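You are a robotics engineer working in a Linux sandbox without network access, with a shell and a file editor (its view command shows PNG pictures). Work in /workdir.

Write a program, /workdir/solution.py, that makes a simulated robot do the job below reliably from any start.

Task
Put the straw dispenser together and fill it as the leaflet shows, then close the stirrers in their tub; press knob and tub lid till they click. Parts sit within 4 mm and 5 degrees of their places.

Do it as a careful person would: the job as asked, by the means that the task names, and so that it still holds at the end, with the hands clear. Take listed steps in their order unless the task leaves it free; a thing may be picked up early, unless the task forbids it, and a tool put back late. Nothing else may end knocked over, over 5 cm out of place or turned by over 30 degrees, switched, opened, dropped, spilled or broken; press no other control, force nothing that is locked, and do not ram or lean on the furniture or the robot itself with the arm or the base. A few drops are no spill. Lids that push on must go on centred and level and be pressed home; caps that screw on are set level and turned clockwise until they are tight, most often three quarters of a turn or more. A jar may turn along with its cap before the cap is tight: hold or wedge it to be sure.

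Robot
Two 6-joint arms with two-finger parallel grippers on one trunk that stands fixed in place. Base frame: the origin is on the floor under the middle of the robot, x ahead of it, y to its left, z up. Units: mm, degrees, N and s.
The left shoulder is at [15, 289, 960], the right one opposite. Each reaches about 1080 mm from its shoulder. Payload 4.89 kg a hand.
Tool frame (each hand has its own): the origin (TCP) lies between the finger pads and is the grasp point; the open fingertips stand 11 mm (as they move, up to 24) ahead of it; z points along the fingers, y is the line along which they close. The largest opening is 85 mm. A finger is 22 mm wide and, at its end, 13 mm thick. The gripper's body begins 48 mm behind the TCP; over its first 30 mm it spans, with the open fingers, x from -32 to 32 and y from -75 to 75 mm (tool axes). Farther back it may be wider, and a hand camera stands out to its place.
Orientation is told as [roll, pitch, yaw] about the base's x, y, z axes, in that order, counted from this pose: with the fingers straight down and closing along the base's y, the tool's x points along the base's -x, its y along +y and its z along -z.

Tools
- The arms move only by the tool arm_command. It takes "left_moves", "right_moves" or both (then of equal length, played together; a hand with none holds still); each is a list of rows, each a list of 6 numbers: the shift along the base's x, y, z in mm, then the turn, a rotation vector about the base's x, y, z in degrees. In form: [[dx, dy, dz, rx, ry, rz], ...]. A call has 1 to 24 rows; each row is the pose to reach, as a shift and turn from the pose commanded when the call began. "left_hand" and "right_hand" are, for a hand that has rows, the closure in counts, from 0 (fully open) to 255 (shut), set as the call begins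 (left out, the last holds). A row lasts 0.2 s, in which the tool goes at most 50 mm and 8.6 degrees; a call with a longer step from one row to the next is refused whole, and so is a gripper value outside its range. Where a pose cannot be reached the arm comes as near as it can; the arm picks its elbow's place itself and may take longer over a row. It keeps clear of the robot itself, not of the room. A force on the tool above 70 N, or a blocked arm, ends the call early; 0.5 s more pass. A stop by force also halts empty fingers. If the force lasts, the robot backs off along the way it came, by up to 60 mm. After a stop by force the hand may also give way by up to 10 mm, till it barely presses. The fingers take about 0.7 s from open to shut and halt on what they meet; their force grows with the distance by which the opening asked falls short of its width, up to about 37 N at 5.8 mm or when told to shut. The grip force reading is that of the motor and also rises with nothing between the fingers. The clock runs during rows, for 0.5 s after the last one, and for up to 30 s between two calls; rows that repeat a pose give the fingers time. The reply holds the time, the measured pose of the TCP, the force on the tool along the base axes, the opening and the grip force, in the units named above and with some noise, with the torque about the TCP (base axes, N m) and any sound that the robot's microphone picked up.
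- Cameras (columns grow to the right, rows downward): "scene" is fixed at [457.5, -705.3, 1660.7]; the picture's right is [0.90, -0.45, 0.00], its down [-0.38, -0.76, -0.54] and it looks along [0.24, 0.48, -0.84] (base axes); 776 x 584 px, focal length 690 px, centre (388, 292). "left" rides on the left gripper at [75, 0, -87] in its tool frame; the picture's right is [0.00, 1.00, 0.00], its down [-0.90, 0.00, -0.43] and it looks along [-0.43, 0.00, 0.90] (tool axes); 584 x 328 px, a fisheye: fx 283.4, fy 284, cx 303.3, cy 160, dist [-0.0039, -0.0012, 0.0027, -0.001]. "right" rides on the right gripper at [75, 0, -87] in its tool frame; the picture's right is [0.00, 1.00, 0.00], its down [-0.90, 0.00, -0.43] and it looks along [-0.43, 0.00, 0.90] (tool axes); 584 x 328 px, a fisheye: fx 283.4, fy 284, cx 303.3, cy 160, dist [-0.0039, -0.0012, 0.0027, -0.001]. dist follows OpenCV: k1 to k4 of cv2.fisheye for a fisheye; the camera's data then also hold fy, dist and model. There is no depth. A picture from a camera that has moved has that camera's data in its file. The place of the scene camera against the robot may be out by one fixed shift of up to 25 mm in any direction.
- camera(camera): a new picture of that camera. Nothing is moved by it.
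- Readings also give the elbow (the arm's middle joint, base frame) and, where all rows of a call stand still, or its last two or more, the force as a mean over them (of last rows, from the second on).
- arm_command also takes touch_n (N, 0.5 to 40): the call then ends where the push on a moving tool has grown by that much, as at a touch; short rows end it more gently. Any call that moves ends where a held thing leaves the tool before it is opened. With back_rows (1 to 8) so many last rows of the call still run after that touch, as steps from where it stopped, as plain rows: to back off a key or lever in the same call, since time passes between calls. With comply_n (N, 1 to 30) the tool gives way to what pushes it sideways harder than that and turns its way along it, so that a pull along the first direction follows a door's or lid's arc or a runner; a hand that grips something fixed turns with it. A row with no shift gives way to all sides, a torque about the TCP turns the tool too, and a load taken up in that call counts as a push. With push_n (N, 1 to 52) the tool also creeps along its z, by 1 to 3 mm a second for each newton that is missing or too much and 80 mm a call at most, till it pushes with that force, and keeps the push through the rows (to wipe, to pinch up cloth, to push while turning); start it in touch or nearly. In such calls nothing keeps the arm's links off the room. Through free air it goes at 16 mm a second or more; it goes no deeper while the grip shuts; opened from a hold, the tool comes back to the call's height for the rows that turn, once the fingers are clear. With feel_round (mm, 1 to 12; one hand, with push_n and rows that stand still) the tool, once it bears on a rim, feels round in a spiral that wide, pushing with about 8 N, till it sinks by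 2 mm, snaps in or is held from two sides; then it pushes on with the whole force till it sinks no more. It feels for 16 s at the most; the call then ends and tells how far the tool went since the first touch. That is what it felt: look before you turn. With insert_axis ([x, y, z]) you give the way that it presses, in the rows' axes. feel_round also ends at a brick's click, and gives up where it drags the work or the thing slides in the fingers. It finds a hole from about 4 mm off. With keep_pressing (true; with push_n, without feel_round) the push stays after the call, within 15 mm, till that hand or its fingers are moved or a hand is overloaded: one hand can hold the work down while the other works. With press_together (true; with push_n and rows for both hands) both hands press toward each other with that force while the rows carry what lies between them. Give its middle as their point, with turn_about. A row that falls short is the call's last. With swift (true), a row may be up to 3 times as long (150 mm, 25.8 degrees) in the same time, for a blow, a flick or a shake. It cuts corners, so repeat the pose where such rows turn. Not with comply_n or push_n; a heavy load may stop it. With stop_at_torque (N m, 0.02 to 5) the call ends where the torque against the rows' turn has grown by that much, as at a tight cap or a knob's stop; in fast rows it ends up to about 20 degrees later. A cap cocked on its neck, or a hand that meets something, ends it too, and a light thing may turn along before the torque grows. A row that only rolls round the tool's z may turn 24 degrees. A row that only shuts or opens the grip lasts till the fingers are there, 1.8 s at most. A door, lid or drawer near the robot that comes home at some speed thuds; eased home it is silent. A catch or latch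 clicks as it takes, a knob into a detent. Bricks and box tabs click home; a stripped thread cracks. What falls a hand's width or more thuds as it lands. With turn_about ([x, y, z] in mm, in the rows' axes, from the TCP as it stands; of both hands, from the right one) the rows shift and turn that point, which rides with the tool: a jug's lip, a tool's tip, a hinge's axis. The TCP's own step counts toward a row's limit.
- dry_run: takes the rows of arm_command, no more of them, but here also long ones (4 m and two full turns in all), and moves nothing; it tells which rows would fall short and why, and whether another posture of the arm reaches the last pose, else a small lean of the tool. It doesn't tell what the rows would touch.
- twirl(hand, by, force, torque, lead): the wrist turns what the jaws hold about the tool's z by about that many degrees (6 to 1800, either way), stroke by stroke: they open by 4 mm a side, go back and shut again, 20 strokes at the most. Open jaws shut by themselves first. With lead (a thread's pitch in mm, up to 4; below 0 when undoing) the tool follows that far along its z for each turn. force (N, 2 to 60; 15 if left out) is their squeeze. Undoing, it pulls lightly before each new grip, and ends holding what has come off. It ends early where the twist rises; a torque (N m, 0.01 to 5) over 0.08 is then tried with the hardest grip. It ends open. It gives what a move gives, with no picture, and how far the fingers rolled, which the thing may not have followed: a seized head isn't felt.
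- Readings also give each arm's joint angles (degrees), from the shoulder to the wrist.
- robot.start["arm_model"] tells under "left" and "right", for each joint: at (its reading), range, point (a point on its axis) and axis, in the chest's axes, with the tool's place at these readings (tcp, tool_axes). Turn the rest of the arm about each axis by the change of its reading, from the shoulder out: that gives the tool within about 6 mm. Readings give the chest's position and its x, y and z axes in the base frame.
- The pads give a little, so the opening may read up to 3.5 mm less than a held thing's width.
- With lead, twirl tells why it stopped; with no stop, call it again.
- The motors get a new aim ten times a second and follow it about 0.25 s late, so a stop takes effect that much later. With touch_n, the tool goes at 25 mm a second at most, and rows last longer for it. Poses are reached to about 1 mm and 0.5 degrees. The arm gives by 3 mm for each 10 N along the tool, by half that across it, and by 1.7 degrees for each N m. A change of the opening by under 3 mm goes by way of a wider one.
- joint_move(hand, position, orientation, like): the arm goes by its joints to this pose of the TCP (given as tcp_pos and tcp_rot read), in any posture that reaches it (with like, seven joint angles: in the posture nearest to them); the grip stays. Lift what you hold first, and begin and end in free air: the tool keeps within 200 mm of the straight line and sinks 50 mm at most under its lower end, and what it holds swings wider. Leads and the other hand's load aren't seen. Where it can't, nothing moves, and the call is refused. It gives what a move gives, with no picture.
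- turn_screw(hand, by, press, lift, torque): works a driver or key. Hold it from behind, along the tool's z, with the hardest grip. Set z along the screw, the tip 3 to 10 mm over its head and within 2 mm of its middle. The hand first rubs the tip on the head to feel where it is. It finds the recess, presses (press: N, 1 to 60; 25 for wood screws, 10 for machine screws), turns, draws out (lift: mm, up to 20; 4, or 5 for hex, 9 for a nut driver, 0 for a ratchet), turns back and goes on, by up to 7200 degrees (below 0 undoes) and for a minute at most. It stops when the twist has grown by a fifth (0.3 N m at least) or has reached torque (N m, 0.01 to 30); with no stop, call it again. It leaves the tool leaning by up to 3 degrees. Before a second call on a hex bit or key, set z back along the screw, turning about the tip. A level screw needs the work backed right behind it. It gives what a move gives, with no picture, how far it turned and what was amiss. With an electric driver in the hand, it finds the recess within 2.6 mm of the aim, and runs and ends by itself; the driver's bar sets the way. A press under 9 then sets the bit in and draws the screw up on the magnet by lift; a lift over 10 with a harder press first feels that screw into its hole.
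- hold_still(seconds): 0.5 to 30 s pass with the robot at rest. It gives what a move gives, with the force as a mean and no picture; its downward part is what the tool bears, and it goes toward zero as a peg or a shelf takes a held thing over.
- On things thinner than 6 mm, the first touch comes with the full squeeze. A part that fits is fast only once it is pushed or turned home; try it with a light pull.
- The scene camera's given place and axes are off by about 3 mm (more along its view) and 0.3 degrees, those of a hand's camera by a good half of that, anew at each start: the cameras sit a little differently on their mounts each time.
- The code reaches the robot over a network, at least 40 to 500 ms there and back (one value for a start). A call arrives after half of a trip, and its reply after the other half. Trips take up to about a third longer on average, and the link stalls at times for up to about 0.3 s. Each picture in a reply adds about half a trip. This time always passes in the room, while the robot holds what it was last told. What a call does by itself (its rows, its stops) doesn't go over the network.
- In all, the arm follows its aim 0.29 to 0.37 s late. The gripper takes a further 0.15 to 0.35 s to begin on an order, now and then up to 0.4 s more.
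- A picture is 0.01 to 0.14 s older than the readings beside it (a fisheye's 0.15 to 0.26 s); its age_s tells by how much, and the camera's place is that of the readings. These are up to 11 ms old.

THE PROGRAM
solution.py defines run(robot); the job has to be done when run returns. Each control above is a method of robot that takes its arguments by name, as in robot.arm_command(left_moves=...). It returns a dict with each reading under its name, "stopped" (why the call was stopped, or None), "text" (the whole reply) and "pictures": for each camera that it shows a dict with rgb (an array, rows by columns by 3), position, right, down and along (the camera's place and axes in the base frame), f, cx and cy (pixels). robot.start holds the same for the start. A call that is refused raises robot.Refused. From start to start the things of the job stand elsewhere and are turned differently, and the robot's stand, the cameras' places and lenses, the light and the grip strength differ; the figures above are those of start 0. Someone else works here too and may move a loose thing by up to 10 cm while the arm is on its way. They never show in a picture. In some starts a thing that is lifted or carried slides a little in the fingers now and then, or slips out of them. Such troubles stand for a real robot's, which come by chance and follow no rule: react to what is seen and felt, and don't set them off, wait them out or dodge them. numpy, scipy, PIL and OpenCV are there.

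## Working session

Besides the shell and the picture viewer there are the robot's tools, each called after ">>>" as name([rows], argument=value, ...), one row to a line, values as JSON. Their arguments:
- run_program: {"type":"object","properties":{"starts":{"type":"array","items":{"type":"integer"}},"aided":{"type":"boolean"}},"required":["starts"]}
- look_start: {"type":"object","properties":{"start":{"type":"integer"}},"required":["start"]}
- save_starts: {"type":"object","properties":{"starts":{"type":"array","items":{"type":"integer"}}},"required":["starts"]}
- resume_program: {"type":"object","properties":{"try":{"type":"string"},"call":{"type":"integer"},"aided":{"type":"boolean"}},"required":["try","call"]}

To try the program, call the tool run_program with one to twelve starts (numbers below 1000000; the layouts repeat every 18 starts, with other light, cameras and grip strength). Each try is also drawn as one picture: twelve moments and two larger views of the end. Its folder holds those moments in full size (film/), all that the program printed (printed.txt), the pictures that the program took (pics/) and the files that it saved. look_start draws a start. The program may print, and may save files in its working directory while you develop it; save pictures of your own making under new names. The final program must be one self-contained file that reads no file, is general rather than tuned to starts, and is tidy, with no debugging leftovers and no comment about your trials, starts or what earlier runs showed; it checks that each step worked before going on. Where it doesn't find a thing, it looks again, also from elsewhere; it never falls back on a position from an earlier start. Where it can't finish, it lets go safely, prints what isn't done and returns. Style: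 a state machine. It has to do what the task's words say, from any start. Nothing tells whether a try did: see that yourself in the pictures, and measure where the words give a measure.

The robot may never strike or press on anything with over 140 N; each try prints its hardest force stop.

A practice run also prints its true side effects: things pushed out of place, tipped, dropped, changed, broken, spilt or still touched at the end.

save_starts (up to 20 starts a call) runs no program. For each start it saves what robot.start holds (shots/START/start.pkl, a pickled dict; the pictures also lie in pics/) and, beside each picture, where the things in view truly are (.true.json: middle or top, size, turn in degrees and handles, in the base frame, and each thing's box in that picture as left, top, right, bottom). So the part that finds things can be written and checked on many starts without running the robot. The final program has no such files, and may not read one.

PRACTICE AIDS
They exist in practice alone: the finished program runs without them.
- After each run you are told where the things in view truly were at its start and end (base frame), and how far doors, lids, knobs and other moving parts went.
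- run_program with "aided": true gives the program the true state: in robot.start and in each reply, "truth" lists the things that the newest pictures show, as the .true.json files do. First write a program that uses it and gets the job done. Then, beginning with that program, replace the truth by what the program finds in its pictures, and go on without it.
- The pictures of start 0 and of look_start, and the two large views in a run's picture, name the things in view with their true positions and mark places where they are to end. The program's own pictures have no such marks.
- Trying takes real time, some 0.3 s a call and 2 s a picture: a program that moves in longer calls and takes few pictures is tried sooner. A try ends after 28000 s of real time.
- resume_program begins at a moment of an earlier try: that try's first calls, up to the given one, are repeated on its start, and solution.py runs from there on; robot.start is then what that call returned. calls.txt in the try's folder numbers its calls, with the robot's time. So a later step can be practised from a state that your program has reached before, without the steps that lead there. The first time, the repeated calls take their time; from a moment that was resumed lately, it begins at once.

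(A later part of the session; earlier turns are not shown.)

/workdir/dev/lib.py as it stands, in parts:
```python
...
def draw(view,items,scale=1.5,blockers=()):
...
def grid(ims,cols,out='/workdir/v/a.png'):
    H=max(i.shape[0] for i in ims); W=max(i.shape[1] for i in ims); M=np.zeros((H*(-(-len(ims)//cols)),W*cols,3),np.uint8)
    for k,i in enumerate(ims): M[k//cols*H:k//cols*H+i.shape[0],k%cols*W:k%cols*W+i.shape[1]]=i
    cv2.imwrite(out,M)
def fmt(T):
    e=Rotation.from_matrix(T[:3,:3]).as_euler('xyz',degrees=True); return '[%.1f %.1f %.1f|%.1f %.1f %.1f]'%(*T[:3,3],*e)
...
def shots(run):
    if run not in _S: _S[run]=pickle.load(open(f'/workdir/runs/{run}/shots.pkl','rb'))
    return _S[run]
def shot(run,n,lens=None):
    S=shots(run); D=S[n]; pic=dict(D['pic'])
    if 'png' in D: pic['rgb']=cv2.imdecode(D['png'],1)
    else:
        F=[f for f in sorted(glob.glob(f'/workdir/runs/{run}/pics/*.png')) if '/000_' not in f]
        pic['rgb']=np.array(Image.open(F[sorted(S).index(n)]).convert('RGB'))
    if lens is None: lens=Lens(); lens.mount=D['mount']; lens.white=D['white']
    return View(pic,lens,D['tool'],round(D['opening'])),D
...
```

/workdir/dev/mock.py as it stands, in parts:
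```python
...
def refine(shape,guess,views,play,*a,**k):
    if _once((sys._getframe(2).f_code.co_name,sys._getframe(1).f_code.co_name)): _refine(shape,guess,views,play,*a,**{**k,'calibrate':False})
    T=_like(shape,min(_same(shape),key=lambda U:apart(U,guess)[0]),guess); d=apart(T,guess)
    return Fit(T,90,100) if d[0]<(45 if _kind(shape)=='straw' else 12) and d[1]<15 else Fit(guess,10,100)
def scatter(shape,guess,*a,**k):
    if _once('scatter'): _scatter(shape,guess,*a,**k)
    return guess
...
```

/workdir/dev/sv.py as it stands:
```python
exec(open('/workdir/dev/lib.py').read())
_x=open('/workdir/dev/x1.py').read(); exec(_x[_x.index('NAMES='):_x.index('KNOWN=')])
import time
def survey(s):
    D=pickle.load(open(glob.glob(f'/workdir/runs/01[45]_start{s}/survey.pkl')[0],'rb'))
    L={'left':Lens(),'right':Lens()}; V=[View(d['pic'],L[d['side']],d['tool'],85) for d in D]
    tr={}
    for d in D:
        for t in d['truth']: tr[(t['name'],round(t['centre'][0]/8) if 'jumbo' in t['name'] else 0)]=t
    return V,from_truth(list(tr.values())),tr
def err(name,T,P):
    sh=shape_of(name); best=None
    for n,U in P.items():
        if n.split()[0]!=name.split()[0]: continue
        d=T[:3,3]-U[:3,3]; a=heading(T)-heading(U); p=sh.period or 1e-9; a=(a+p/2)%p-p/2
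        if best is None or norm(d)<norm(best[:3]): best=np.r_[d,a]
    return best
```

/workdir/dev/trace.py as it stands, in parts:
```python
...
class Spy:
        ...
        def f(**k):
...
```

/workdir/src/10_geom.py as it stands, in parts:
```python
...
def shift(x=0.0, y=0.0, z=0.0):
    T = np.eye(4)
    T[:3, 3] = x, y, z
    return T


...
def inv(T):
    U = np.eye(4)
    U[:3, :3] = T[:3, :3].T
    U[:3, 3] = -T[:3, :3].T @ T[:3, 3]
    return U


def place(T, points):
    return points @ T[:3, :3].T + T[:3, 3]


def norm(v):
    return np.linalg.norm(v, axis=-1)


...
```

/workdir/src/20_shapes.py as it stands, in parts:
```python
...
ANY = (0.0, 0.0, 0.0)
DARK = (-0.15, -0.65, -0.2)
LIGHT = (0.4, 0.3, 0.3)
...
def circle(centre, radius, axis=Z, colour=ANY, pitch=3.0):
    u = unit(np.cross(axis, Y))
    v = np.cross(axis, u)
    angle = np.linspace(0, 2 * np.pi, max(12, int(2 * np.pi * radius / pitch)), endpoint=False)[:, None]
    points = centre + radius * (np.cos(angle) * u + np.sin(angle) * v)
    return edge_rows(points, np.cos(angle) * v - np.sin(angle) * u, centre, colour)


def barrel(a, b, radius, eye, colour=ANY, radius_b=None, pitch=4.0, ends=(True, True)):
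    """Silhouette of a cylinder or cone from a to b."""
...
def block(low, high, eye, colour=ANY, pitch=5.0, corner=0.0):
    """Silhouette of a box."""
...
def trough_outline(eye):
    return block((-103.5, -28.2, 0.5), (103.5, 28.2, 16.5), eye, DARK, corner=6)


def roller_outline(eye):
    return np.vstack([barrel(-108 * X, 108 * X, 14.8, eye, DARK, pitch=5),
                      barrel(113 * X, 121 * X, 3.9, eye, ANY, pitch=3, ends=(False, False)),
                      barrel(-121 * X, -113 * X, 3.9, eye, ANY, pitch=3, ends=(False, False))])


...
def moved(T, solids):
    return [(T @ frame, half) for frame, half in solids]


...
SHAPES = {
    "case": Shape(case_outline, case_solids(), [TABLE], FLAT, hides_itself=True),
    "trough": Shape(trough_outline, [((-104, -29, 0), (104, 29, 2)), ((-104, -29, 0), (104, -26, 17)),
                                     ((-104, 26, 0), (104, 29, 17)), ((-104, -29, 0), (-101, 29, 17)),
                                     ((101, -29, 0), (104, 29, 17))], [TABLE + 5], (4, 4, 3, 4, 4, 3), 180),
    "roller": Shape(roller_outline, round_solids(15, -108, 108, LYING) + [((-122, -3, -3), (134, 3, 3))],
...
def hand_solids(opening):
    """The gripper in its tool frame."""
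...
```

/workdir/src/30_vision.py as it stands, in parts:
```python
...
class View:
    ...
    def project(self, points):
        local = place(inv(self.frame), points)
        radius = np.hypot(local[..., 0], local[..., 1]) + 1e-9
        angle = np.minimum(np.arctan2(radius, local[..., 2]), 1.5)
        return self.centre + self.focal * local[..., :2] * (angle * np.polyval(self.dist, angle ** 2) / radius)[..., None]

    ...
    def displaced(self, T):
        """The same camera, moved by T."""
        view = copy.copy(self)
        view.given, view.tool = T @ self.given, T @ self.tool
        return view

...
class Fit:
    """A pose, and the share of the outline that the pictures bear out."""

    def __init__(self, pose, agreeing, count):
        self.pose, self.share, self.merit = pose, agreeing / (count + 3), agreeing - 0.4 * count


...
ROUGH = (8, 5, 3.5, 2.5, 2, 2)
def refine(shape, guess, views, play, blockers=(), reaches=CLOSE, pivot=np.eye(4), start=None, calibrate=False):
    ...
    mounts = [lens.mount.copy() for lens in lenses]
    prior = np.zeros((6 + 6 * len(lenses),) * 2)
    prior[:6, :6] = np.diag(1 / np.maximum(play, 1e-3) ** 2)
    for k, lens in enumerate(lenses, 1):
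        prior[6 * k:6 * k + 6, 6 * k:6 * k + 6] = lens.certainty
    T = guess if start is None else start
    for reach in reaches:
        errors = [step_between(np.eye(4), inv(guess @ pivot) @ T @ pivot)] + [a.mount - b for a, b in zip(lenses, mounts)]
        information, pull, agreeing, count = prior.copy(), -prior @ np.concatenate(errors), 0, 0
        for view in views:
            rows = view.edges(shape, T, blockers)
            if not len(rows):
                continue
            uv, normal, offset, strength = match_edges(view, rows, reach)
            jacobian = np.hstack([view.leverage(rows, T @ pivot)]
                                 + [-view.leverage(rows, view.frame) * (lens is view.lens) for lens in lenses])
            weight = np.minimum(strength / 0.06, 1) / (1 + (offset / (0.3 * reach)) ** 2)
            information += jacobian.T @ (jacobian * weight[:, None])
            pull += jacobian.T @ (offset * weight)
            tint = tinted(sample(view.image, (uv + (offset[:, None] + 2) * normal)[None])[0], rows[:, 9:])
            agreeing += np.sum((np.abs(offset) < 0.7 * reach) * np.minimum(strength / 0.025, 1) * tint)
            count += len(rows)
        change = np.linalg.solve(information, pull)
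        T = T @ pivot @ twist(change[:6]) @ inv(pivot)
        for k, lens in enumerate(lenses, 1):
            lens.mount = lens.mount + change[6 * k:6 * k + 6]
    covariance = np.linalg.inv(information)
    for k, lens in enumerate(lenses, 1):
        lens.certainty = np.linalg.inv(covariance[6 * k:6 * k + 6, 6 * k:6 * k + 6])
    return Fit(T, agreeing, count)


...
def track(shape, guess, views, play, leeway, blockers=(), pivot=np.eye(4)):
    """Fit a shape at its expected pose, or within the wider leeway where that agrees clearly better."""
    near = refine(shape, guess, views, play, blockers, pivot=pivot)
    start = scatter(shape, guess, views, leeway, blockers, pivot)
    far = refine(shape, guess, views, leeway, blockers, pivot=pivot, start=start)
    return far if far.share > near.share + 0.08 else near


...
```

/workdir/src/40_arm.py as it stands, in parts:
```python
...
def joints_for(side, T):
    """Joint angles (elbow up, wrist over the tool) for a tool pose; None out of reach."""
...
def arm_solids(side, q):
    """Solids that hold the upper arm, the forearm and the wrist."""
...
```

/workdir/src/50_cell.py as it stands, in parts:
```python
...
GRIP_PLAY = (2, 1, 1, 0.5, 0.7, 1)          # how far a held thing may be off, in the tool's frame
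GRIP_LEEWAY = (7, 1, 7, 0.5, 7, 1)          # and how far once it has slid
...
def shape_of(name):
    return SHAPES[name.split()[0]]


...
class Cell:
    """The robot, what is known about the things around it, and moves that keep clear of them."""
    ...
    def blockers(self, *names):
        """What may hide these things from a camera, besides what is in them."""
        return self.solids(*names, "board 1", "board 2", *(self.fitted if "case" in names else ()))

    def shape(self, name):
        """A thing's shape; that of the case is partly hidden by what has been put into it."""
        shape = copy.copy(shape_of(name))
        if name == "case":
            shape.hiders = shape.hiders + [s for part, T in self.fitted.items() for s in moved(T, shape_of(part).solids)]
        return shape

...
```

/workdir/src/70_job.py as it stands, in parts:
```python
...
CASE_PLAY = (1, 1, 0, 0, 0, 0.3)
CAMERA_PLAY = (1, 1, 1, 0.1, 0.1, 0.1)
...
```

View /workdir/runs/021_start41/film.png

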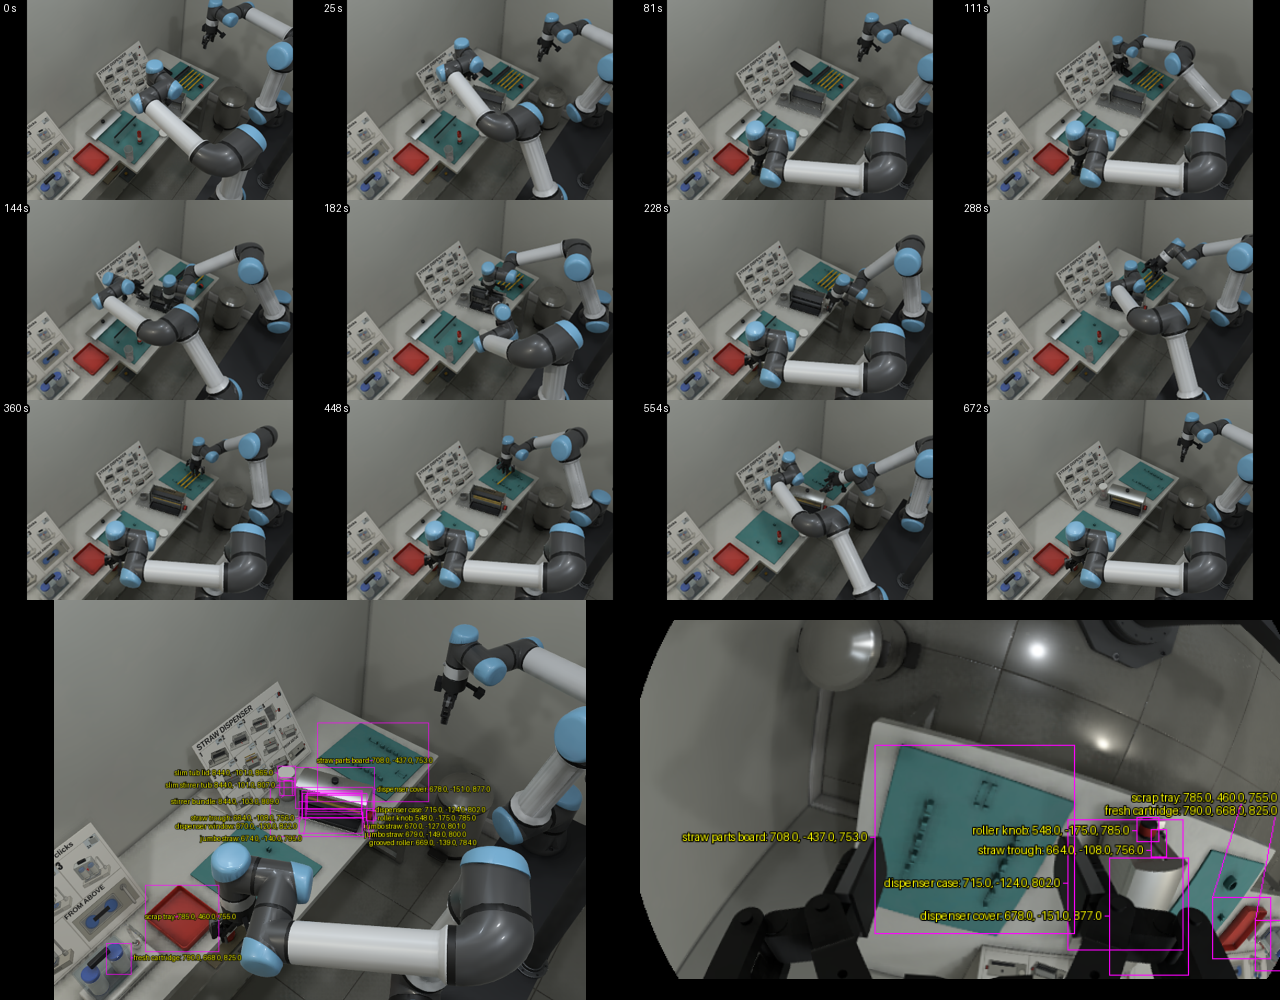

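```bash
cd /workdir && t(){ awk -v a="$2" -v b="$3" '$0~a{p=1} p{print} $0~b&&p&&!($0~a){exit}' runs/$1/trace.txt | grep -v "^==" | cut -c1-185; }; t 021_start40 "== align roller" "== check roller"; echo; t 021_start42 "== pick trough" "== check trough"
```

```text
  74 pic right  T-inhand [ 5.9 -0.6  0.4] yaw 89 tilt 90
  75 t187 l13 [85.3 -188.9 255.4|0.3 -45.9 112.1] F[-0.1 -0.7 -0.2] M[0 1 1] o85.3 g0.1
  76 pic left  T-inhand [ 5.8 -0.5  0.3] yaw 89 tilt 90
    refine@case_views case x2 d[-0.0 -0.0 -0.0|0.0 -0.0 -0.7] share 0.88 merit 272
    refine@track roller x2 d[-0.4 0.1 1.1|0.0 -0.1 -0.3] share 0.76 merit 58
    refine@track roller x2 d[-0.4 0.0 1.1|0.0 -0.1 -0.4] share 0.76 merit 58
  77 t190 r3 [0.2 0.6 145.9|-0.2 0.3 0.0] F[-0.  -0.  -0.4] M[-2 -5  0] o29.5 g43.1
  78 t191 r3 [0.2 0.2 145.5|0.1 -0.2 0.0] F[ 0.6 -0.7 -0.1] M[ 3 -1 -5] o29.5 g43.2
    slid [-0.4 -0.2 -1.1|0.0 0.1 0.3] watched True obs [87.4 -187.8 255.4|0.3 -45.9 112.7]
  79 t194 r19T [0.8 1.1 108.9|0.2 -1.3 1.8] F[ 0.3  0.3 -0.4] M[-3 -3 21] o30.3 g42.4 stopped in row 10 (right hand): the force on the tool changed by as much as was asked; the
!! TROUBLE it caught 45.0 mm short of its seat
  80 t196 r7 [0.9 0.7 145.4|0.2 -1.3 1.7] F[ 0.1 -2.2 -0.5] M[-3 -4 15] o30.3 g42.9
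  81 pic right  T-inhand [ 6.8 -0.1 -4.6] yaw -6 tilt 78
  82 pic left  T-inhand [ 6.8 -0.1 -4.6] yaw -6 tilt 78
    refine@case_views case x2 d[-0.1 0.2 -0.0|0.0 -0.0 0.0] share 0.84 merit 247
    refine@track roller x2 d[0.9 0.4 -0.3|0.0 0.0 -0.1] share 0.22 merit -27
    refine@track roller x2 d[1.1 1.3 -5.0|0.2 -10.4 -1.8] share 0.69 merit 51
  83 t199 r4 [1.8 2.2 145.8|0.5 -1.2 1.2] F[-0.4  0.2 -0.7] M[-1 -5 -1] o30.0 g43.0
  84 t200 r3 [0.0 0.7 144.9|0.5 -0.7 0.7] F[ 0.2 -0.4 -0.6] M[0 0 2] o30.0 g42.9
  85 t202 r3 [0.9 -0.1 145.8|-0.0 -0.3 0.2] F[-0.   0.5  0.6] M[2 0 0] o30.0 g43.3
    slid [-2.4 -0.4 0.1|-0.1 10.5 -1.0] watched True obs [87.5 -188.0 255.4|0.3 -45.9 112.7]
  86 t204 r19T [1.5 0.7 115.2|0.4 -0.8 1.6] F[-0.4 -1.3 -1.2] M[-6 -6 20] o30.0 g43.2 stopped in row 9 (right hand): the force on the tool changed by as much as was asked; the 
!! TROUBLE it caught 51.1 mm short of its seat
  87 t206 r6 [1.1 0.9 146.7|0.5 -0.8 1.3] F[ 0.5  0.1 -0.5] M[-1 -4  1] o30.0 g43.3
  88 pic right  T-inhand [ 5.8 -0.3 -2.8] yaw 323 tilt 83
  89 pic left  T-inhand [ 5.8 -0.3 -2.8] yaw 323 tilt 83
    refine@case_views case x2 d[0.2 -0.7 -0.0|-0.0 -0.0 -0.2] share 0.85 merit 251
    refine@track roller x2 d[-0.3 0.7 0.3|-0.0 -1.7 -1.1] share 0.35 merit -7
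    refine@track roller x2 d[0.8 1.8 -9.4|0.1 -9.9 -2.1] share 0.44 merit 9
  90 t210 r4 [0.3 1.1 145.6|1.0 -0.6 1.2] F[ 0.1  0.3 -1.3] M[-2  1  1] o30.0 g42.6
  91 t211 r3 [0.1 0.2 145.6|-0.1 -0.2 0.7] F[ 0.5  0.8 -0.1] M[ 2 -5 -1] o30.0 g42.7
  92 t212 r3 [0.1 0.5 145.2|-0.0 -0.3 0.2] F[-0.5 -0.8 -0.8] M[ 1 -3 -1] o30.0 g42.9
    slid [-1.8 0.4 4.7|-0.1 10.1 -0.6] watched True obs [88.0 -187.0 255.4|0.3 -45.9 112.9]
  93 t217 r19T [-1.6 0.3 64.5|-0.1 -0.2 -0.2] F[ 0.5  2.7 -0.8] M[  2  -1 -28] o30.0 g42.6
  94 t219 r3 [-1.6 0.3 64.5|-0.1 -0.2 -0.2] F[-1.   0.4 -0.1] M[ 1 -3  1] o34.9 g0.0
  95 t221 r7 [49.3 -15.7 125.0|-15.7 -20.1 -175.9] F[-0.2 -0.6  1. ] M[ 0 -2 -1] o34.9 g0.1

  41 t121 r16 [349.1 147.8 85.3|3.6 2.5 153.4] F[-0.1 -0.6  0.9] M[2 3 2] o23.8 g0.0
  42 pic right  T-lying [-0.6  0.6  8.3] yaw 0 tilt 5
    refine@pick trough x1 d[-0.3 -0.0 0.1|0.1 1.0 0.5] share 0.79 merit 30
    refine@pick trough x3 d[0.1 0.1 -0.1|0.4 0.3 0.2] share 0.89 merit 135
  43 t123 r3 [349.3 147.7 84.3|3.5 2.0 153.9] F[ 0.4 -0.6  0.3] M[5 2 1] o23.8 g0.0
  44 t127 r12T [349.0 144.0 39.3|3.5 2.0 153.9] F[ 0.1  0.6 -0.2] M[-1  4  0] o23.8 g0.0
  45 t129 r3 [349.1 144.1 39.4|3.5 2.0 153.9] F[0.1 0.4 0.1] M[-1  1 -2] o2.5 g34.0
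  46 t131 r6 [334.2 179.6 41.2|-3.6 -2.1 -26.1] F[-1.  -0.  -0.9] M[-1 -3  2] o2.5 g34.1
  47 t136 r19 [-0.5 -28.3 139.0|4.8 0.1 0.0] F[ 0.4  1.3 -1.2] M[-4 -4 -3] o2.5 g34.0
  48 pic right  T-inhand [0.2 0.3 9. ] yaw 180 tilt 5
  49 t141 l16 [-135.6 3.6 233.0|-0.2 -45.9 -13.3] F[0.7 1.1 0.3] M[-2 -1  0] o85.3 g0.1
  50 pic left  T-inhand [0.  0.4 9.3] yaw 180 tilt 5
    refine@case_views case x2 d[-0.3 -0.1 0.0|-0.0 0.0 -0.0] share 0.87 merit 258
    refine@track trough x2 d[-0.0 -0.3 -0.3|0.0 0.1 -0.2] share 0.66 merit 34
    refine@track trough x2 d[5.4 -0.9 -0.8|-0.2 -0.6 0.2] share 0.77 merit 48
  51 t146 r3 [-0.2 -27.8 138.7|4.8 -0.1 0.2] F[ 0.6  0.2 -0.7] M[ 0 -3 -1] o2.5 g33.7
    slid [5.2 0.7 0.4|-0.2 0.6 -0.2] watched True obs [-135.6 3.6 233.0|-0.2 -45.9 -13.2]
  52 t149 r24T [-0.6 -28.4 100.3|5.0 0.6 0.0] F[-0.5 -0.8 -1. ] M[2 2 2] o2.5 g35.0 stopped in row 11 (right hand): the force on the tool changed by as much as was asked; the
!! TROUBLE it caught 89.6 mm short of its seat
  53 t151 r7 [-0.2 -28.4 137.8|5.1 -0.1 0.0] F[-0.5 -0.5 -1. ] M[-1 -2  2] o2.5 g34.0
  54 pic right  T-inhand [-4.8  0.9 15.2] yaw 181 tilt 12
  55 pic left  T-inhand [-4.8  0.9 15.2] yaw 181 tilt 12
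    refine@case_views case x2 d[0.1 0.0 0.0|0.0 0.0 0.0] share 0.88 merit 259
    refine@track trough x2 d[-0.3 0.2 0.3|0.2 -0.3 0.6] share 0.30 merit -12
    refine@track trough x2 d[-8.8 0.5 5.7|-0.4 11.7 -0.1] share 0.85 merit 46
  56 t156 r4 [1.6 -28.7 138.6|5.0 -0.1 -0.0] F[-0.6 -0.1 -0. ] M[-3 -4  0] o3.0 g34.0
  57 t157 r3 [2.2 -27.7 138.5|5.0 -0.1 -0.0] F[-0.8 -0.4 -0.1] M[-1  1  0] o2.8 g34.2
    slid [-3.1 -0.6 -0.2|-0.5 -11.7 0.1] watched True obs [-135.7 3.6 233.0|-0.2 -45.9 -13.3]
  58 t160 r24T [2.9 -27.8 116.8|5.1 -0.1 -0.0] F[ 0.3  0.  -1.8] M[-5 -2 -1] o2.8 g33.5 stopped in row 7 (right hand): the force on the tool changed by as much as was asked; the 
!! TROUBLE it caught 106.2 mm short of its seat
  59 t162 r5 [3.0 -28.0 138.4|4.7 0.1 -0.1] F[-0.2  0.4 -0.9] M[-3 -1  0] o2.8 g33.5
  60 pic right  T-inhand [1.8 0.2 8.6] yaw 180 tilt 7
  61 pic left  T-inhand [1.8 0.2 8.6] yaw 180 tilt 7
    refine@case_views case x2 d[0.1 0.0 0.0|0.0 0.0 0.0] share 0.89 merit 240
    refine@track trough x2 d[0.7 0.2 0.0|0.1 -0.4 -0.1] share 0.53 merit 18
    refine@track trough x2 d[3.4 0.2 -1.2|0.0 -4.4 -0.1] share 0.79 merit 50
  62 t166 r3 [-2.3 -27.8 139.5|5.1 0.1 -0.0] F[ 0.  -0.1 -0.3] M[-2  2 -1] o2.8 g34.2
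  63 t168 r3 [-2.2 -28.0 138.2|5.1 0.1 -0.0] F[-0.1  0.2 -0.9] M[-2 -2  3] o2.8 g34.0
    slid [1.1 -0.2 -0.7|0.0 4.4 0.0] watched True obs [-135.7 3.6 233.0|-0.2 -45.9 -13.3]
  64 t170 r24T [-2.6 -27.8 104.7|5.0 0.8 0.1] F[-0.2  0.5 -0.8] M[-2  2  2] o2.8 g33.7 stopped in row 10 (right hand): the force on the tool changed by as much as was asked; the
!! TROUBLE it caught 93.8 mm short of its seat
  65 t173 r7 [-2.8 -27.8 138.8|5.1 0.1 0.1] F[-0.1 -0.4 -1. ] M[-3 -2 -2] o2.8 g33.6
  66 pic right  T-inhand [ 0.5  0.1 12.3] yaw 181 tilt 10
  67 pic left  T-inhand [ 0.5  0.1 12.3] yaw 181 tilt 10
    refine@case_views case x2 d[-0.0 -0.0 0.0|0.0 0.0 -0.0] share 0.91 merit 276
    refine@track trough x2 d[0.3 0.3 -0.1|-0.1 0.4 0.1] share 0.31 merit -10
    refine@track trough x2 d[-3.7 -0.0 3.5|-0.2 9.2 0.1] share 0.74 merit 39
  68 t178 r4 [-0.4 -25.5 138.5|4.7 -0.1 -0.1] F[-0.3  0.7 -0.8] M[-6  0  2] o3.0 g34.1
    slid [0.7 -0.1 1.2|-0.3 -9.2 -0.0] watched True obs [-135.8 3.6 233.0|-0.2 -45.9 -13.3]
  69 t184 r24T [0.0 -25.7 21.6|4.8 -0.1 -0.0] F[-0.3  0.4 -0.4] M[-2 -1 -1] o3.0 g33.8
  70 t186 r5T [0.1 -25.9 10.1|4.7 -0.1 -0.1] F[-0.   0.1  1.4] M[ 1 -1 -3] o3.0 g33.7 stopped in row 4 (right hand): the force on the tool changed by as much as was asked; the 
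  71 t188 r3 [0.1 -25.9 10.3|4.7 -0.1 -0.1] F[ 0.4 -0.7  1.1] M[1 2 2] o14.9 g0.0
  72 t190 r9T [26.4 -66.0 39.3|-6.0 15.9 178.2] F[ 0.  -0.1  0.7] M[-3  0  1] o14.9 g0.1
  73 t192 r2 [26.2 -62.5 38.1|-5.9 15.9 178.2] F[0.7 0.7 0.5] M[1 0 1] o14.9 g0.1
  74 t194 r7 [14.2 -67.0 81.7|-5.9 15.9 178.2] F[ 0.7 -0.6  0.2] M[-2  1  3] o14.9 g0.1
```

```bash
cd /workdir && t(){ awk -v a="$2" -v b="$3" '$0~a{p=1} p{print} $0~b&&p&&!($0~a){exit}' runs/$1/trace.txt | grep -v "^==" | cut -c1-135; }; for s in 19 31 41 42 43; do echo "-- $s"; t 021_start$s "== align roller" "== choose knob" | grep -E "T |slid|T-inhand|T-case|TROUBLE" | uniq -f3; done
```

```text
-- 19
  94 pic right  T-inhand [ 6.5 -0.6  0.9] yaw 95 tilt 90
  96 pic left  T-inhand [ 6.6 -0.5  1. ] yaw 95 tilt 90
    slid [-0.2 0.9 0.2|-0.1 -0.2 -0.2] watched True obs [-128.7 32.9 230.6|0.2 -45.8 -13.6]
  99 t234 r19T [1.0 0.8 119.2|0.1 -0.3 1.1] F[-0.   0.2 -2.1] M[-1 -3 26] o30.0 g43.5 stopped in row 9 (right hand): the force on the t
!! TROUBLE it caught 54.8 mm short of its seat
  101 pic right  T-inhand [7.1 0.6 0.5] yaw 37 tilt 87
    slid [0.7 0.0 -0.4|-0.0 3.0 -0.5] watched True obs [-128.6 33.0 230.6|0.2 -45.8 -13.6]
  104 t244 r19T [1.0 -0.6 64.3|0.0 -0.3 0.2] F[ 0.8 -0.2 -0.9] M[0 2 5] o30.0 g43.9
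  107 pic right  T-case [ 6.5 -0.3 44. ] yaw 270 tilt 90
-- 31
  73 pic right  T-inhand [5.  0.  0.6] yaw 80 tilt 89
  75 pic left  T-inhand [4.8 0.  1.6] yaw 80 tilt 89
    slid [0.5 -1.1 -1.0|0.1 -0.5 0.0] watched True obs [-104.7 80.4 227.5|-0.2 -45.9 -36.0]
  78 t208 r19T [-1.1 0.1 102.7|0.3 1.2 -2.1] F[ 0.6  0.9 -1.1] M[ -1   1 -17] o30.7 g37.1 stopped in row 12 (right hand): the force on 
!! TROUBLE it caught 38.8 mm short of its seat
  80 pic right  T-inhand [ 4.4  2.  -6.3] yaw 187 tilt 103
    slid [-0.6 -1.3 12.8|0.2 10.3 1.4] watched True obs [-104.5 80.6 227.5|-0.2 -45.9 -36.1]
  85 t223 r19T [0.9 0.3 65.7|0.2 0.2 -1.6] F[-0.1  5.3  2.6] M[ -6  14 -90] o30.8 g36.7
  88 pic right  T-case [ 5.6 -0.3 44. ] yaw -90 tilt 90
  92 pic right  T-case [ 5.3 -0.2 44. ] yaw -90 tilt 90
-- 41
  75 pic right  T-inhand [ 5.9 -0.3  1.1] yaw 92 tilt 90
  77 pic left  T-inhand [ 5.8 -0.5  1.1] yaw 92 tilt 90
    slid [-0.3 -0.4 -1.2|0.0 -0.2 0.4] watched True obs [105.7 -181.6 256.6|-0.2 -45.9 118.8]
  80 t191 r19T [-0.4 -0.5 66.7|-0.2 0.5 0.4] F[-5.2 -2.   2.5] M[-10   9  25] o30.1 g23.7
  83 pic right  T-case [ 6.6 -1.6 44. ] yaw 270 tilt 90
-- 42
  89 pic right  T-inhand [ 5.8 -0.7  1.2] yaw 82 tilt 90
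  91 pic left  T-inhand [ 5.6 -0.7  1.1] yaw 82 tilt 90
    slid [0.3 -0.1 -0.9|0.0 -0.7 -0.0] watched True obs [-126.9 -248.2 282.5|-0.2 -45.8 61.8]
  93 t244 r19T [-0.3 0.0 63.8|-0.1 0.2 0.0] F[0.5 0.  0. ] M[-4  3  6] o29.7 g38.5
  96 pic right  T-case [ 5.7 -1.4 45. ] yaw 270 tilt 90
-- 43
  76 pic right  T-inhand [ 4.7 -0.7  0.3] yaw 73 tilt 89
  78 pic left  T-inhand [ 4.7 -0.5  0.2] yaw 73 tilt 89
    slid [0.0 -0.8 0.0|0.1 -1.1 0.3] watched True obs [-111.5 73.7 230.8|-0.1 -46.0 -31.7]
  81 t197 r19T [0.2 -0.6 64.8|0.1 -0.0 -0.1] F[ 0.3 -0.5 -0.5] M[-1  5 -6] o29.4 g30.0
  84 pic right  T-case [ 5.1 -0.8 44. ] yaw -90 tilt 90
```

```bash
cd /workdir && cat > dev/q.py <<'E'
exec(open('/workdir/dev/lib.py').read())
ims=[]
for n in (48,50):
    v,D=shot('021_start42',n); a,E=shot('021_start42',48); T=E['tool']@inv(E['grasp'])
    ims+=[draw(v,[],1.4),draw(v,[(SHAPES['trough'],T)],1.4,a.others+(moved(E['tool'],hand_solids(3)) if n==50 else []))]
grid(ims,2)
E
python3 dev/q.py
```

```text
(no output)
```

View /workdir/v/a.png

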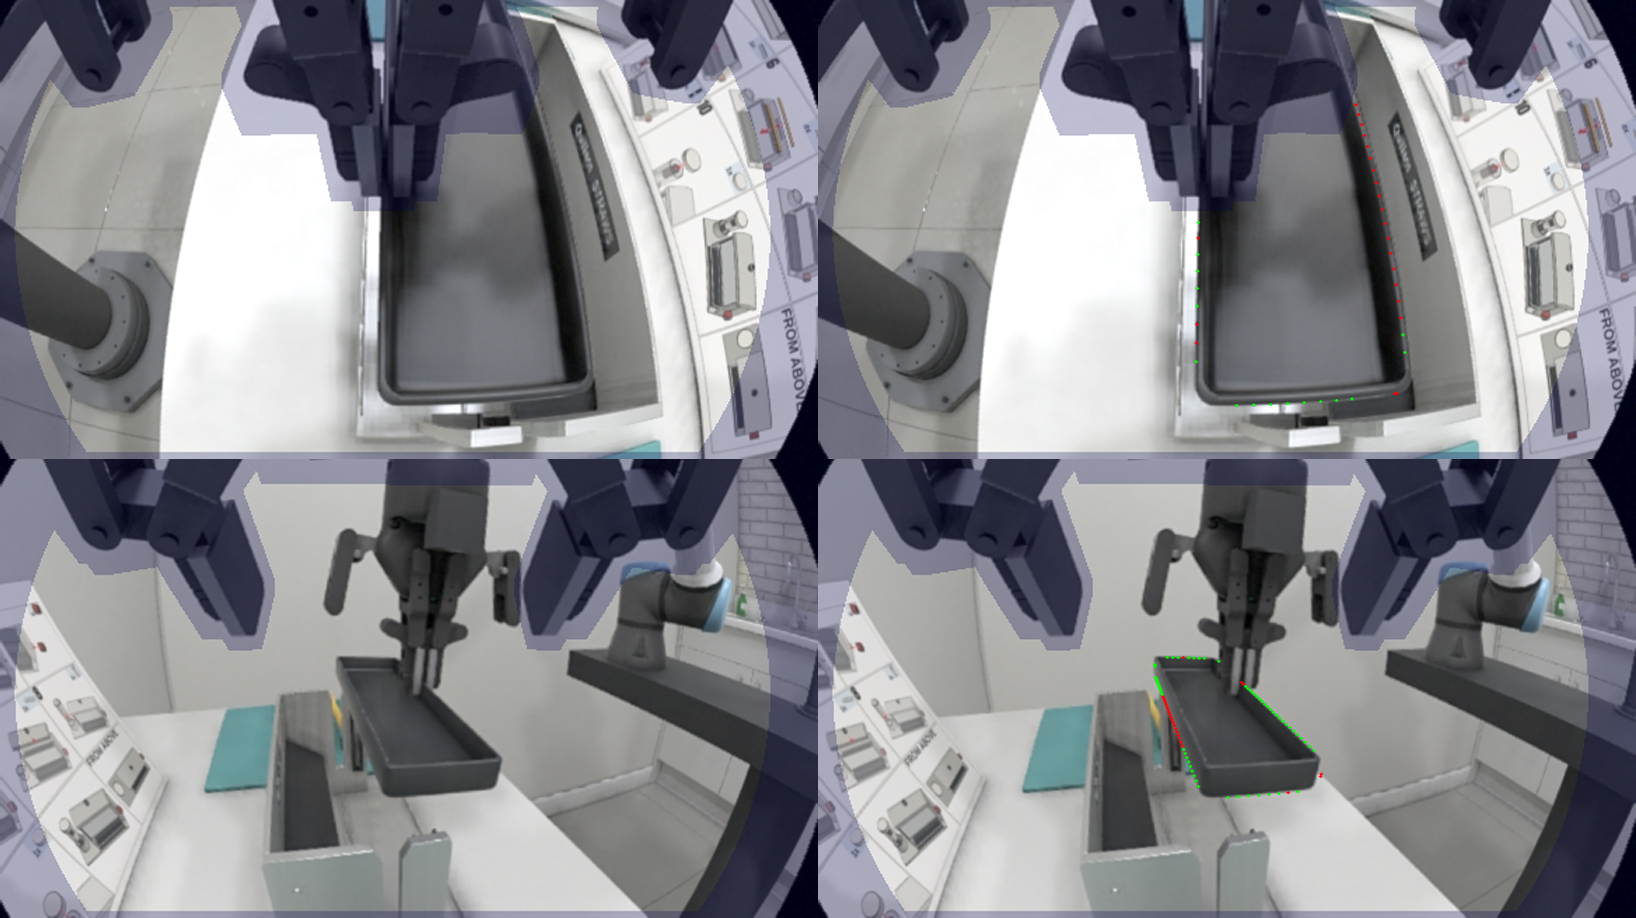

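```bash
cd /workdir && cat > dev/q.py <<'E'
exec(open('/workdir/dev/lib.py').read())
def zoom(v,sh,T,s=4,pad=12,bl=(),dots=True):
    uv=v.project(place(T,sh.corners)); lo=np.clip(uv.min(0)-pad,0,None).astype(int); hi=np.minimum(uv.max(0)+pad,[584,328]).astype(int)
    im=draw(v,[(sh,T)] if dots else [],s,bl)[::-1,::-1]
    return im[lo[1]*s:hi[1]*s,lo[0]*s:hi[0]*s][::-1,::-1]
if __name__=='__main__':
  ims=[]
  for run in ('021_start42','021_start41','021_start43'):
    S=shots(run); ns=[n for n,d in S.items() if d['state']=='align' and d['name']=='trough'][:2]
    a,E=shot(run,ns[0]); v,D=shot(run,ns[1]); T=E['tool']@inv(E['grasp'])
    t=[t for t in D['truth'] if 'trough' in t['name']][0]; print(t['size'],place(inv(T),np.array(t['centre'])))
    ims+=[zoom(v,SHAPES['trough'],T,4)]
  grid(ims,3)
E
python3 dev/q.py; sed -n '/^def zoom/,/^    return im\[/p' dev/q.py >> dev/lib.py
```

```text
[208.0, 58.0, 17.0] [0.15 0.3  9.03]
[208.0, 58.0, 17.0] [0.41 0.23 6.97]
[208.0, 58.0, 17.0] [-1.69 -0.42  5.46]
```

View /workdir/v/a.png

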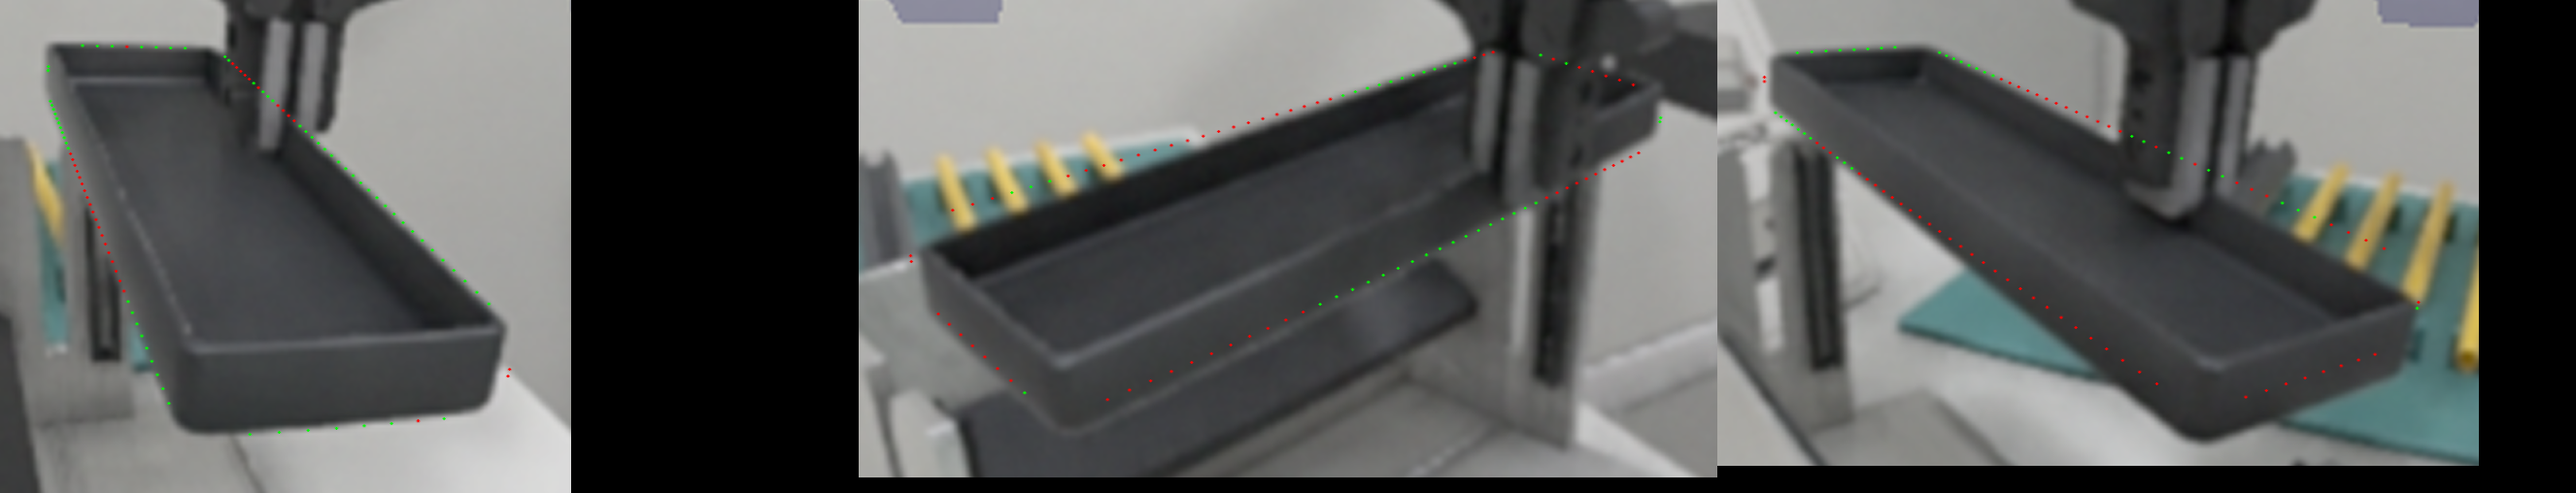

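```bash
cd /workdir && cat >> dev/lib.py <<'E'
TRUE={'case':'case','trough':'trough','roller':'grooved','knob':'knob','window':'window','straw':'jumbo','cover':'cover','tub':'stirrer tub','bundle':'bundle','lid':'tub lid'}
CENTRE={'roller':(6,0,0),'trough':(0,0,8.5),'window':(0,0,41.5),'cover':(0,0,23),'tub':(0,0,59),'bundle':(0,0,57),'lid':(0,0,6),'knob':(0,0,0),'straw':(0,0,0)}
def truth_near(Ds,name,T):
    k=name.split()[0]; c=place(T,np.array(CENTRE[k],float)); L=[t for D in Ds for t in D['truth'] or [] if TRUE[k] in t['name'] and 'board' not in t['name']]
    return (min((np.array(t['centre']) for t in L),key=lambda p:norm(p-c))-c) if L else np.full(3,np.nan)
def hand(D): return moved(D['tool'],hand_solids(round(D['opening'])))+arm_solids(D['side'],joints_for(D['side'],D['tool']) if joints_for(D['side'],D['tool']) is not None else np.zeros(6))
def fakecell(D):
    cell=Cell.__new__(Cell); cell.poses=dict(D['poses']); cell.fitted=dict(D['fitted']); return cell
def pairs(run,state):
    S=shots(run); ns=[n for n,d in S.items() if d['state']==state]; k=0
    while k<len(ns)-1:
        a,b=ns[k:k+2]
        if b-a<=4 and S[a]['side']!=S[b]['side']:
            (v,D),(w,E)=shot(run,a),shot(run,b); v.others=hand(E) if b-a==1 else []; w.others=hand(D); cell=fakecell(D); sh=cell.shape('case')
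            bl=cell.blockers('case')+(moved(D['tool']@inv(D['grasp']),shape_of(D['name']).solids) if D['load'] else [])
            case=cell.poses['case']=refine(sh,cell.poses['case'],[v,w],CASE_PLAY,bl,ROUGH).pose
            yield a,cell,[u.displaced(case@inv(refine(sh,case,[u],CAMERA_PLAY,bl,pivot=inv(case)@u.frame).pose)) for u in (v,w)],D,E; k+=2
        else: k+=1
RUNS=lambda *p:[os.path.basename(d) for q in p for d in sorted(glob.glob(f'/workdir/runs/{q}*'))]
E
python3 - <<'E'
p='/workdir/src/30_vision.py'; s=open(p).read()
s=s.replace('''    """A pose, and the share of the outline that the pictures bear out."""

    def __init__(self, pose, agreeing, count):
        self.pose, self.share, self.merit = pose, agreeing / (count + 3), agreeing - 0.4 * count
''','''    """A pose, the share of the outline that the pictures bear out, and how sharply they do."""

    def __init__(self, pose, agreeing, sharp, count):
        self.pose, self.merit = pose, agreeing - 0.4 * count
        self.share, self.sharpness = agreeing / (count + 3), sharp / (count + 3)
''').replace("agreeing, count = prior.copy(), -prior @ np.concatenate(errors), 0, 0","agreeing, sharp, count = prior.copy(), -prior @ np.concatenate(errors), 0, 0, 0").replace('''            count += len(rows)
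''','''            sharp += np.sum(np.exp(-(offset / 0.8) ** 2) * np.sqrt(np.minimum(strength, 0.5)) * tint)
            count += len(rows)
''').replace("return Fit(T, agreeing, count)","return Fit(T, agreeing, sharp, count)")
open(p,'w').write(s)
p='/workdir/src/20_shapes.py'; s=open(p).read()
s=s.replace("(103.5, 28.2, 16.5), eye, DARK, corner=6)","(103.5, 28.2, 16.5), eye, DARK, pitch=3, corner=7.5)")
open(p,'w').write(s)
E
sed -i 's/Fit(T,90,100)/Fit(T,90,40,100)/g; s/Fit(guess,10,100)/Fit(guess,10,2,100)/' dev/mock.py
cat > dev/t4.py <<'E'
exec(open('/workdir/dev/lib.py').read())
for run in RUNS(*sys.argv[1:]):
    for n,cell,V,D,E in pairs(run,'align'):
        name=D['name']; sh=shape_of(name); G=D['tool']@inv(D['grasp']); bl=cell.blockers()
        near=refine(sh,G,V,GRIP_PLAY,bl,pivot=D['grasp']); far=refine(sh,G,V,GRIP_LEEWAY,bl,pivot=D['grasp'],start=scatter(sh,G,V,GRIP_LEEWAY,bl,D['grasp']))
        d=np.abs(place(near.pose,sh.corners)-place(far.pose,sh.corners)).max(); e=[truth_near([D,E],name,f.pose)@cell.poses['case'][:3,:3] for f in (near,far)]
        print(name.split()[0],run[-2:],n,f'd{d:.1f}',*[f'| {x.round(1)} {f.share:.2f} {f.sharpness:.3f}' for x,f in zip(e,(near,far))])
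E
python3 dev/t4.py 021 > /tmp/t4.txt; awk '{d=substr($4,2)+0; if(d>1.2)print}' /tmp/t4.txt | sort; for p in trough roller knob window straw cover tub bundle lid; do echo -n "$p: "; grep ^$p /tmp/t4.txt | awk '{d=substr($4,2)+0; if(d<=1.2)print}' | cut -d'|' -f2 | sed 's/  */ /g; s/ 0\.[0-9]* $//' | head -7| tr -d '\n'; echo; done
```

```text
bundle 40 301 d4.9 | [0.4 0.3 0.7] 0.84 0.289 | [0.4 0.3 5.6] 0.82 0.305
bundle 42 294 d8.1 | [ 0.1 -0.3  0.2] 0.84 0.267 | [ 0.1 -0.3  8.3] 0.90 0.287
bundle 43 278 d2.5 | [-0.8  0.5  0. ] 0.78 0.223 | [-0.9  0.4 -2.5] 0.78 0.227
cover 19 254 d2.9 | [ 0.3 -0.9 -0.3] 0.68 0.204 | [-0.6  1.3 -1.9] 0.68 0.202
cover 40 254 d4.0 | [0.5 0.1 0.5] 0.58 0.190 | [ 0.1 -3.6 -0.8] 0.55 0.196
lid 41 306 d3.5 | [ 0.3 -0.9  1.7] 0.60 0.194 | [ 1.  -0.9  0.4] 0.70 0.208
roller 19 101 d3.9 | [1.7 0.6 0.3] 0.54 0.173 | [-0.5  0.7  1.2] 0.68 0.221
roller 31 80 d42.1 | [-0.8  1.2 -6.3] 0.22 0.067 | [ 1.8 -0.8 12.2] 0.54 0.154
roller 40 81 d26.6 | [ 0.1 -0.4 -4.2] 0.22 0.055 | [-0.2 -1.1 -0.7] 0.69 0.220
roller 40 88 d27.0 | [ 0.2 -0.8 -3.3] 0.35 0.079 | [-0.9 -1.9  5.5] 0.44 0.115
roller 42 89 d2.1 | [-0.3 -0.3 -0.2] 0.75 0.281 | [ 1.6  0.2 -0.5] 0.72 0.266
roller 43 76 d4.8 | [-1.6  0.6 -0.1] 0.80 0.328 | [ 0.5 -1.4 -1.4] 0.64 0.235
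straw 41 215 d1.4 | [ 0.2 -0.6 -0.5] 0.84 0.278 | [ 0.2 -0.1 -1. ] 0.78 0.233
trough 19 69 d1.5 | [ 0.2 -0.7 -0.3] 0.93 0.447 | [0.6 0.1 0.3] 0.90 0.409
trough 31 48 d3.1 | [ 0.2  0.3 -0.6] 0.88 0.392 | [-1.5  1.6  0.3] 0.98 0.414
trough 40 49 d5.1 | [ 0.6 -0.3  0.1] 0.74 0.236 | [0.8 1.  0.6] 0.71 0.264
trough 41 49 d2.1 | [ 0.2  0.7 -1.4] 0.85 0.288 | [ 0.2  0.  -0.8] 0.91 0.331
trough 42 48 d7.0 | [0.  0.5 0.9] 0.65 0.292 | [-6.6  1.1  1.6] 0.71 0.325
trough 42 54 d26.8 | [-4.7 -0.   6.7] 0.31 0.082 | [2.3 0.3 1.3] 0.85 0.334
trough 42 60 d7.5 | [1.3 0.1 0.1] 0.49 0.154 | [-0.9 -0.1  1.3] 0.80 0.361
trough 42 66 d18.0 | [ 1.6 -0.9  4. ] 0.30 0.095 | [3.1 0.3 0.1] 0.76 0.319
trough 43 51 d4.9 | [-1.7 -1.3 -2.1] 0.68 0.277 | [-1.8  1.   0.4] 0.94 0.428
tub 40 278 d1.7 | [-0.9 -0.7  1.6] 0.82 0.167 | [-1.5 -1.1  1.3] 0.78 0.175
tub 41 260 d17.7 | [ 0.5 -0.5  1.2] 0.74 0.153 | [-5.   3.7 -2.8] 0.56 0.124
tub 43 256 d3.1 | [-1.  -0.5  4.6] 0.73 0.138 | [-1.2 -0.3  2. ] 0.79 0.171
trough: 
roller:  [0.9 0.4 1.4] 0.70 [-0.9 1.5 -0.5] 0.79 [ 0.2 -0.6 -0.7] 0.77 [ 0.2 -0.7 -0.3] 0.65
knob:  [1.1 0. 0.4] 0.67 [ 0.4 -0.8 -0.4] 0.71 [-0.4 -1. 0.1] 0.83 [ 0.7 0.1 -0.2] 0.71 [ 0.7 -0. 0.3] 0.71
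window:  [-0.2 0.1 0.4] 0.86 [-0.3 -0.3 0.7] 0.98 [-0. -0. 0.8] 0.94 [0.1 0.6 0.4] 0.93 [-0.4 0.1 0.8] 0.87
straw:  [0.1 0.5 0. ] 0.87 [ 0.3 1.4 -0.2] 0.89 [0.6 0.3 0.7] 0.89 [ 0.3 0.1 -0.4] 0.89 [ 0.2 -0.5 -0.3] 0.93 [ 0.9 -0.2 0.2] 0.82 [-0. -0.4 -0.4] 0.91
cover:  [-0.1 0.1 0.5] 0.62 [ 0.6 0.6 -0.4] 0.80 [-0.4 0. 1.2] 0.62
tub:  [ 0.5 0.1 -0.4] 0.79 [ 0.3 -0.7 1.4] 0.78
bundle:  [ 0.2 -0.5 -0.2] 0.86 [-0.9 1. 0.2] 0.87
lid:  [-0.4 -0.3 0.1] 0.57 [ 0.2 -0.1 1.5] 0.70 [ 0.7 -1.2 1.1] 0.69
```

```bash
cd /workdir && cat > dev/t5.py <<'E'
exec(open('/workdir/dev/lib.py').read())
def cases(kind):
    out=[]
    for run in RUNS('021'):
        for n,cell,V,D,E in pairs(run,'align'):
            if D['name'].split()[0]!=kind: continue
            sh=shape_of(kind); G=D['tool']@inv(D['grasp']); bl=cell.blockers()
            f=track(sh,G,V,GRIP_PLAY,GRIP_LEEWAY,bl,D['grasp']); e=truth_near([D,E],kind,f.pose)
            out.append((shift(*np.nan_to_num(e))@f.pose,V,bl,inv(f.pose)@D['tool']))
    return out
def tune(kind,make,p,steps):
    C=cases(kind); sh=copy.copy(shape_of(kind))
    def score(p):
        sh.outline=make(*p); F=[refine(sh,T,V,(1,1,1,1,1,1),bl,(3,2,1.5,1.5),pivot=g) for T,V,bl,g in C]; return np.mean([f.sharpness for f in F]),np.mean([f.share for f in F])
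    b=score(p); print(kind,p,np.round(b,3),end=' -> ')
    for it in range(4):
        for k in range(len(p)):
            for s in (1,-1):
                q=list(p); q[k]=round(q[k]+s*steps[k],2); c=score(q)
                if c[0]>b[0]+0.0005: p,b=q,c; break
    print(p,np.round(b,3))
tune('trough',lambda l,w,a,b:lambda eye:block((-l,-w,a),(l,w,b),eye,DARK,pitch=3,corner=7.5),[103.5,28.2,0.5,16.5],[.3]*4)
tune('roller',lambda l,r,a:lambda eye:np.vstack([barrel(-l*X,l*X,r,eye,DARK,pitch=5),barrel(113*X,121*X,a,eye,ANY,pitch=3,ends=(False,False)),barrel(-121*X,-113*X,a,eye,ANY,pitch=3,ends=(False,False))]),[108,14.8,3.9],[.3,.2,.2])
tune('lid',lambda z,r:lambda eye:circle(z*Z,r,Z,LIGHT),[12,29.2],[.4,.2])
E
python3 dev/t5.py
```

```text
trough [103.5, 28.2, 0.5, 16.5] [0.36 0.86] -> [102.9, 28.2, 0.2, 16.5] [0.37 0.86]
roller [108, 14.8, 3.9] [0.22 0.64] -> [107.1, 14.6, 3.9] [0.25 0.71]
lid [12, 29.2] [0.19 0.66] -> [11.6, 29.2] [0.19 0.66]
```

```bash
cd /workdir && sed -i 's/block((-103.5, -28.2, 0.5), (103.5, 28.2, 16.5)/block((-103.1, -28.2, 0.3), (103.1, 28.2, 16.5)/; s/barrel(-108 \* X, 108 \* X, 14.8, eye, DARK, pitch=5)/barrel(-107.3 * X, 107.3 * X, 14.6, eye, DARK, pitch=5)/' src/20_shapes.py && cat > dev/q.py <<'E'
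exec(open('/workdir/dev/lib.py').read())
ims=[]
for run,N in (('021_start42',48),('021_start40',88)):
  for n,cell,V,D,E in pairs(run,'align'):
    if n!=N: continue
    name=D['name']; sh=shape_of(name); G=D['tool']@inv(D['grasp']); bl=cell.blockers()
    near=refine(sh,G,V,GRIP_PLAY,bl,pivot=D['grasp']); far=refine(sh,G,V,GRIP_LEEWAY,bl,pivot=D['grasp'],start=scatter(sh,G,V,GRIP_LEEWAY,bl,D['grasp']))
    for f in (near,far): print(fmt(inv(G)@f.pose),f.share,f.sharpness)
    for f in (near,far)[(N!=48):]: ims+=[cv2.resize(zoom(v,sh,f.pose,4,bl=bl),None,fx=k,fy=k,interpolation=cv2.INTER_AREA) for v,k in zip(V,(.45,.8))]
    break
grid([ims[k] for k in (0,2,4,1,3,5)],3)
E
python3 dev/q.py
```

```text
[0.5 -0.3 -0.4|0.1 0.2 -0.2] 0.6683937823834197 0.305198281194867
[5.8 -1.0 -1.1|-0.4 -0.5 0.2] 0.7208121827411168 0.32761813806161844
[0.4 0.6 0.6|-0.1 -1.5 -1.1] 0.367893239119414 0.07918240796032124
[-0.9 1.0 -3.2|0.0 -5.8 -1.6] 0.7540296162748712 0.23966384718917016
```

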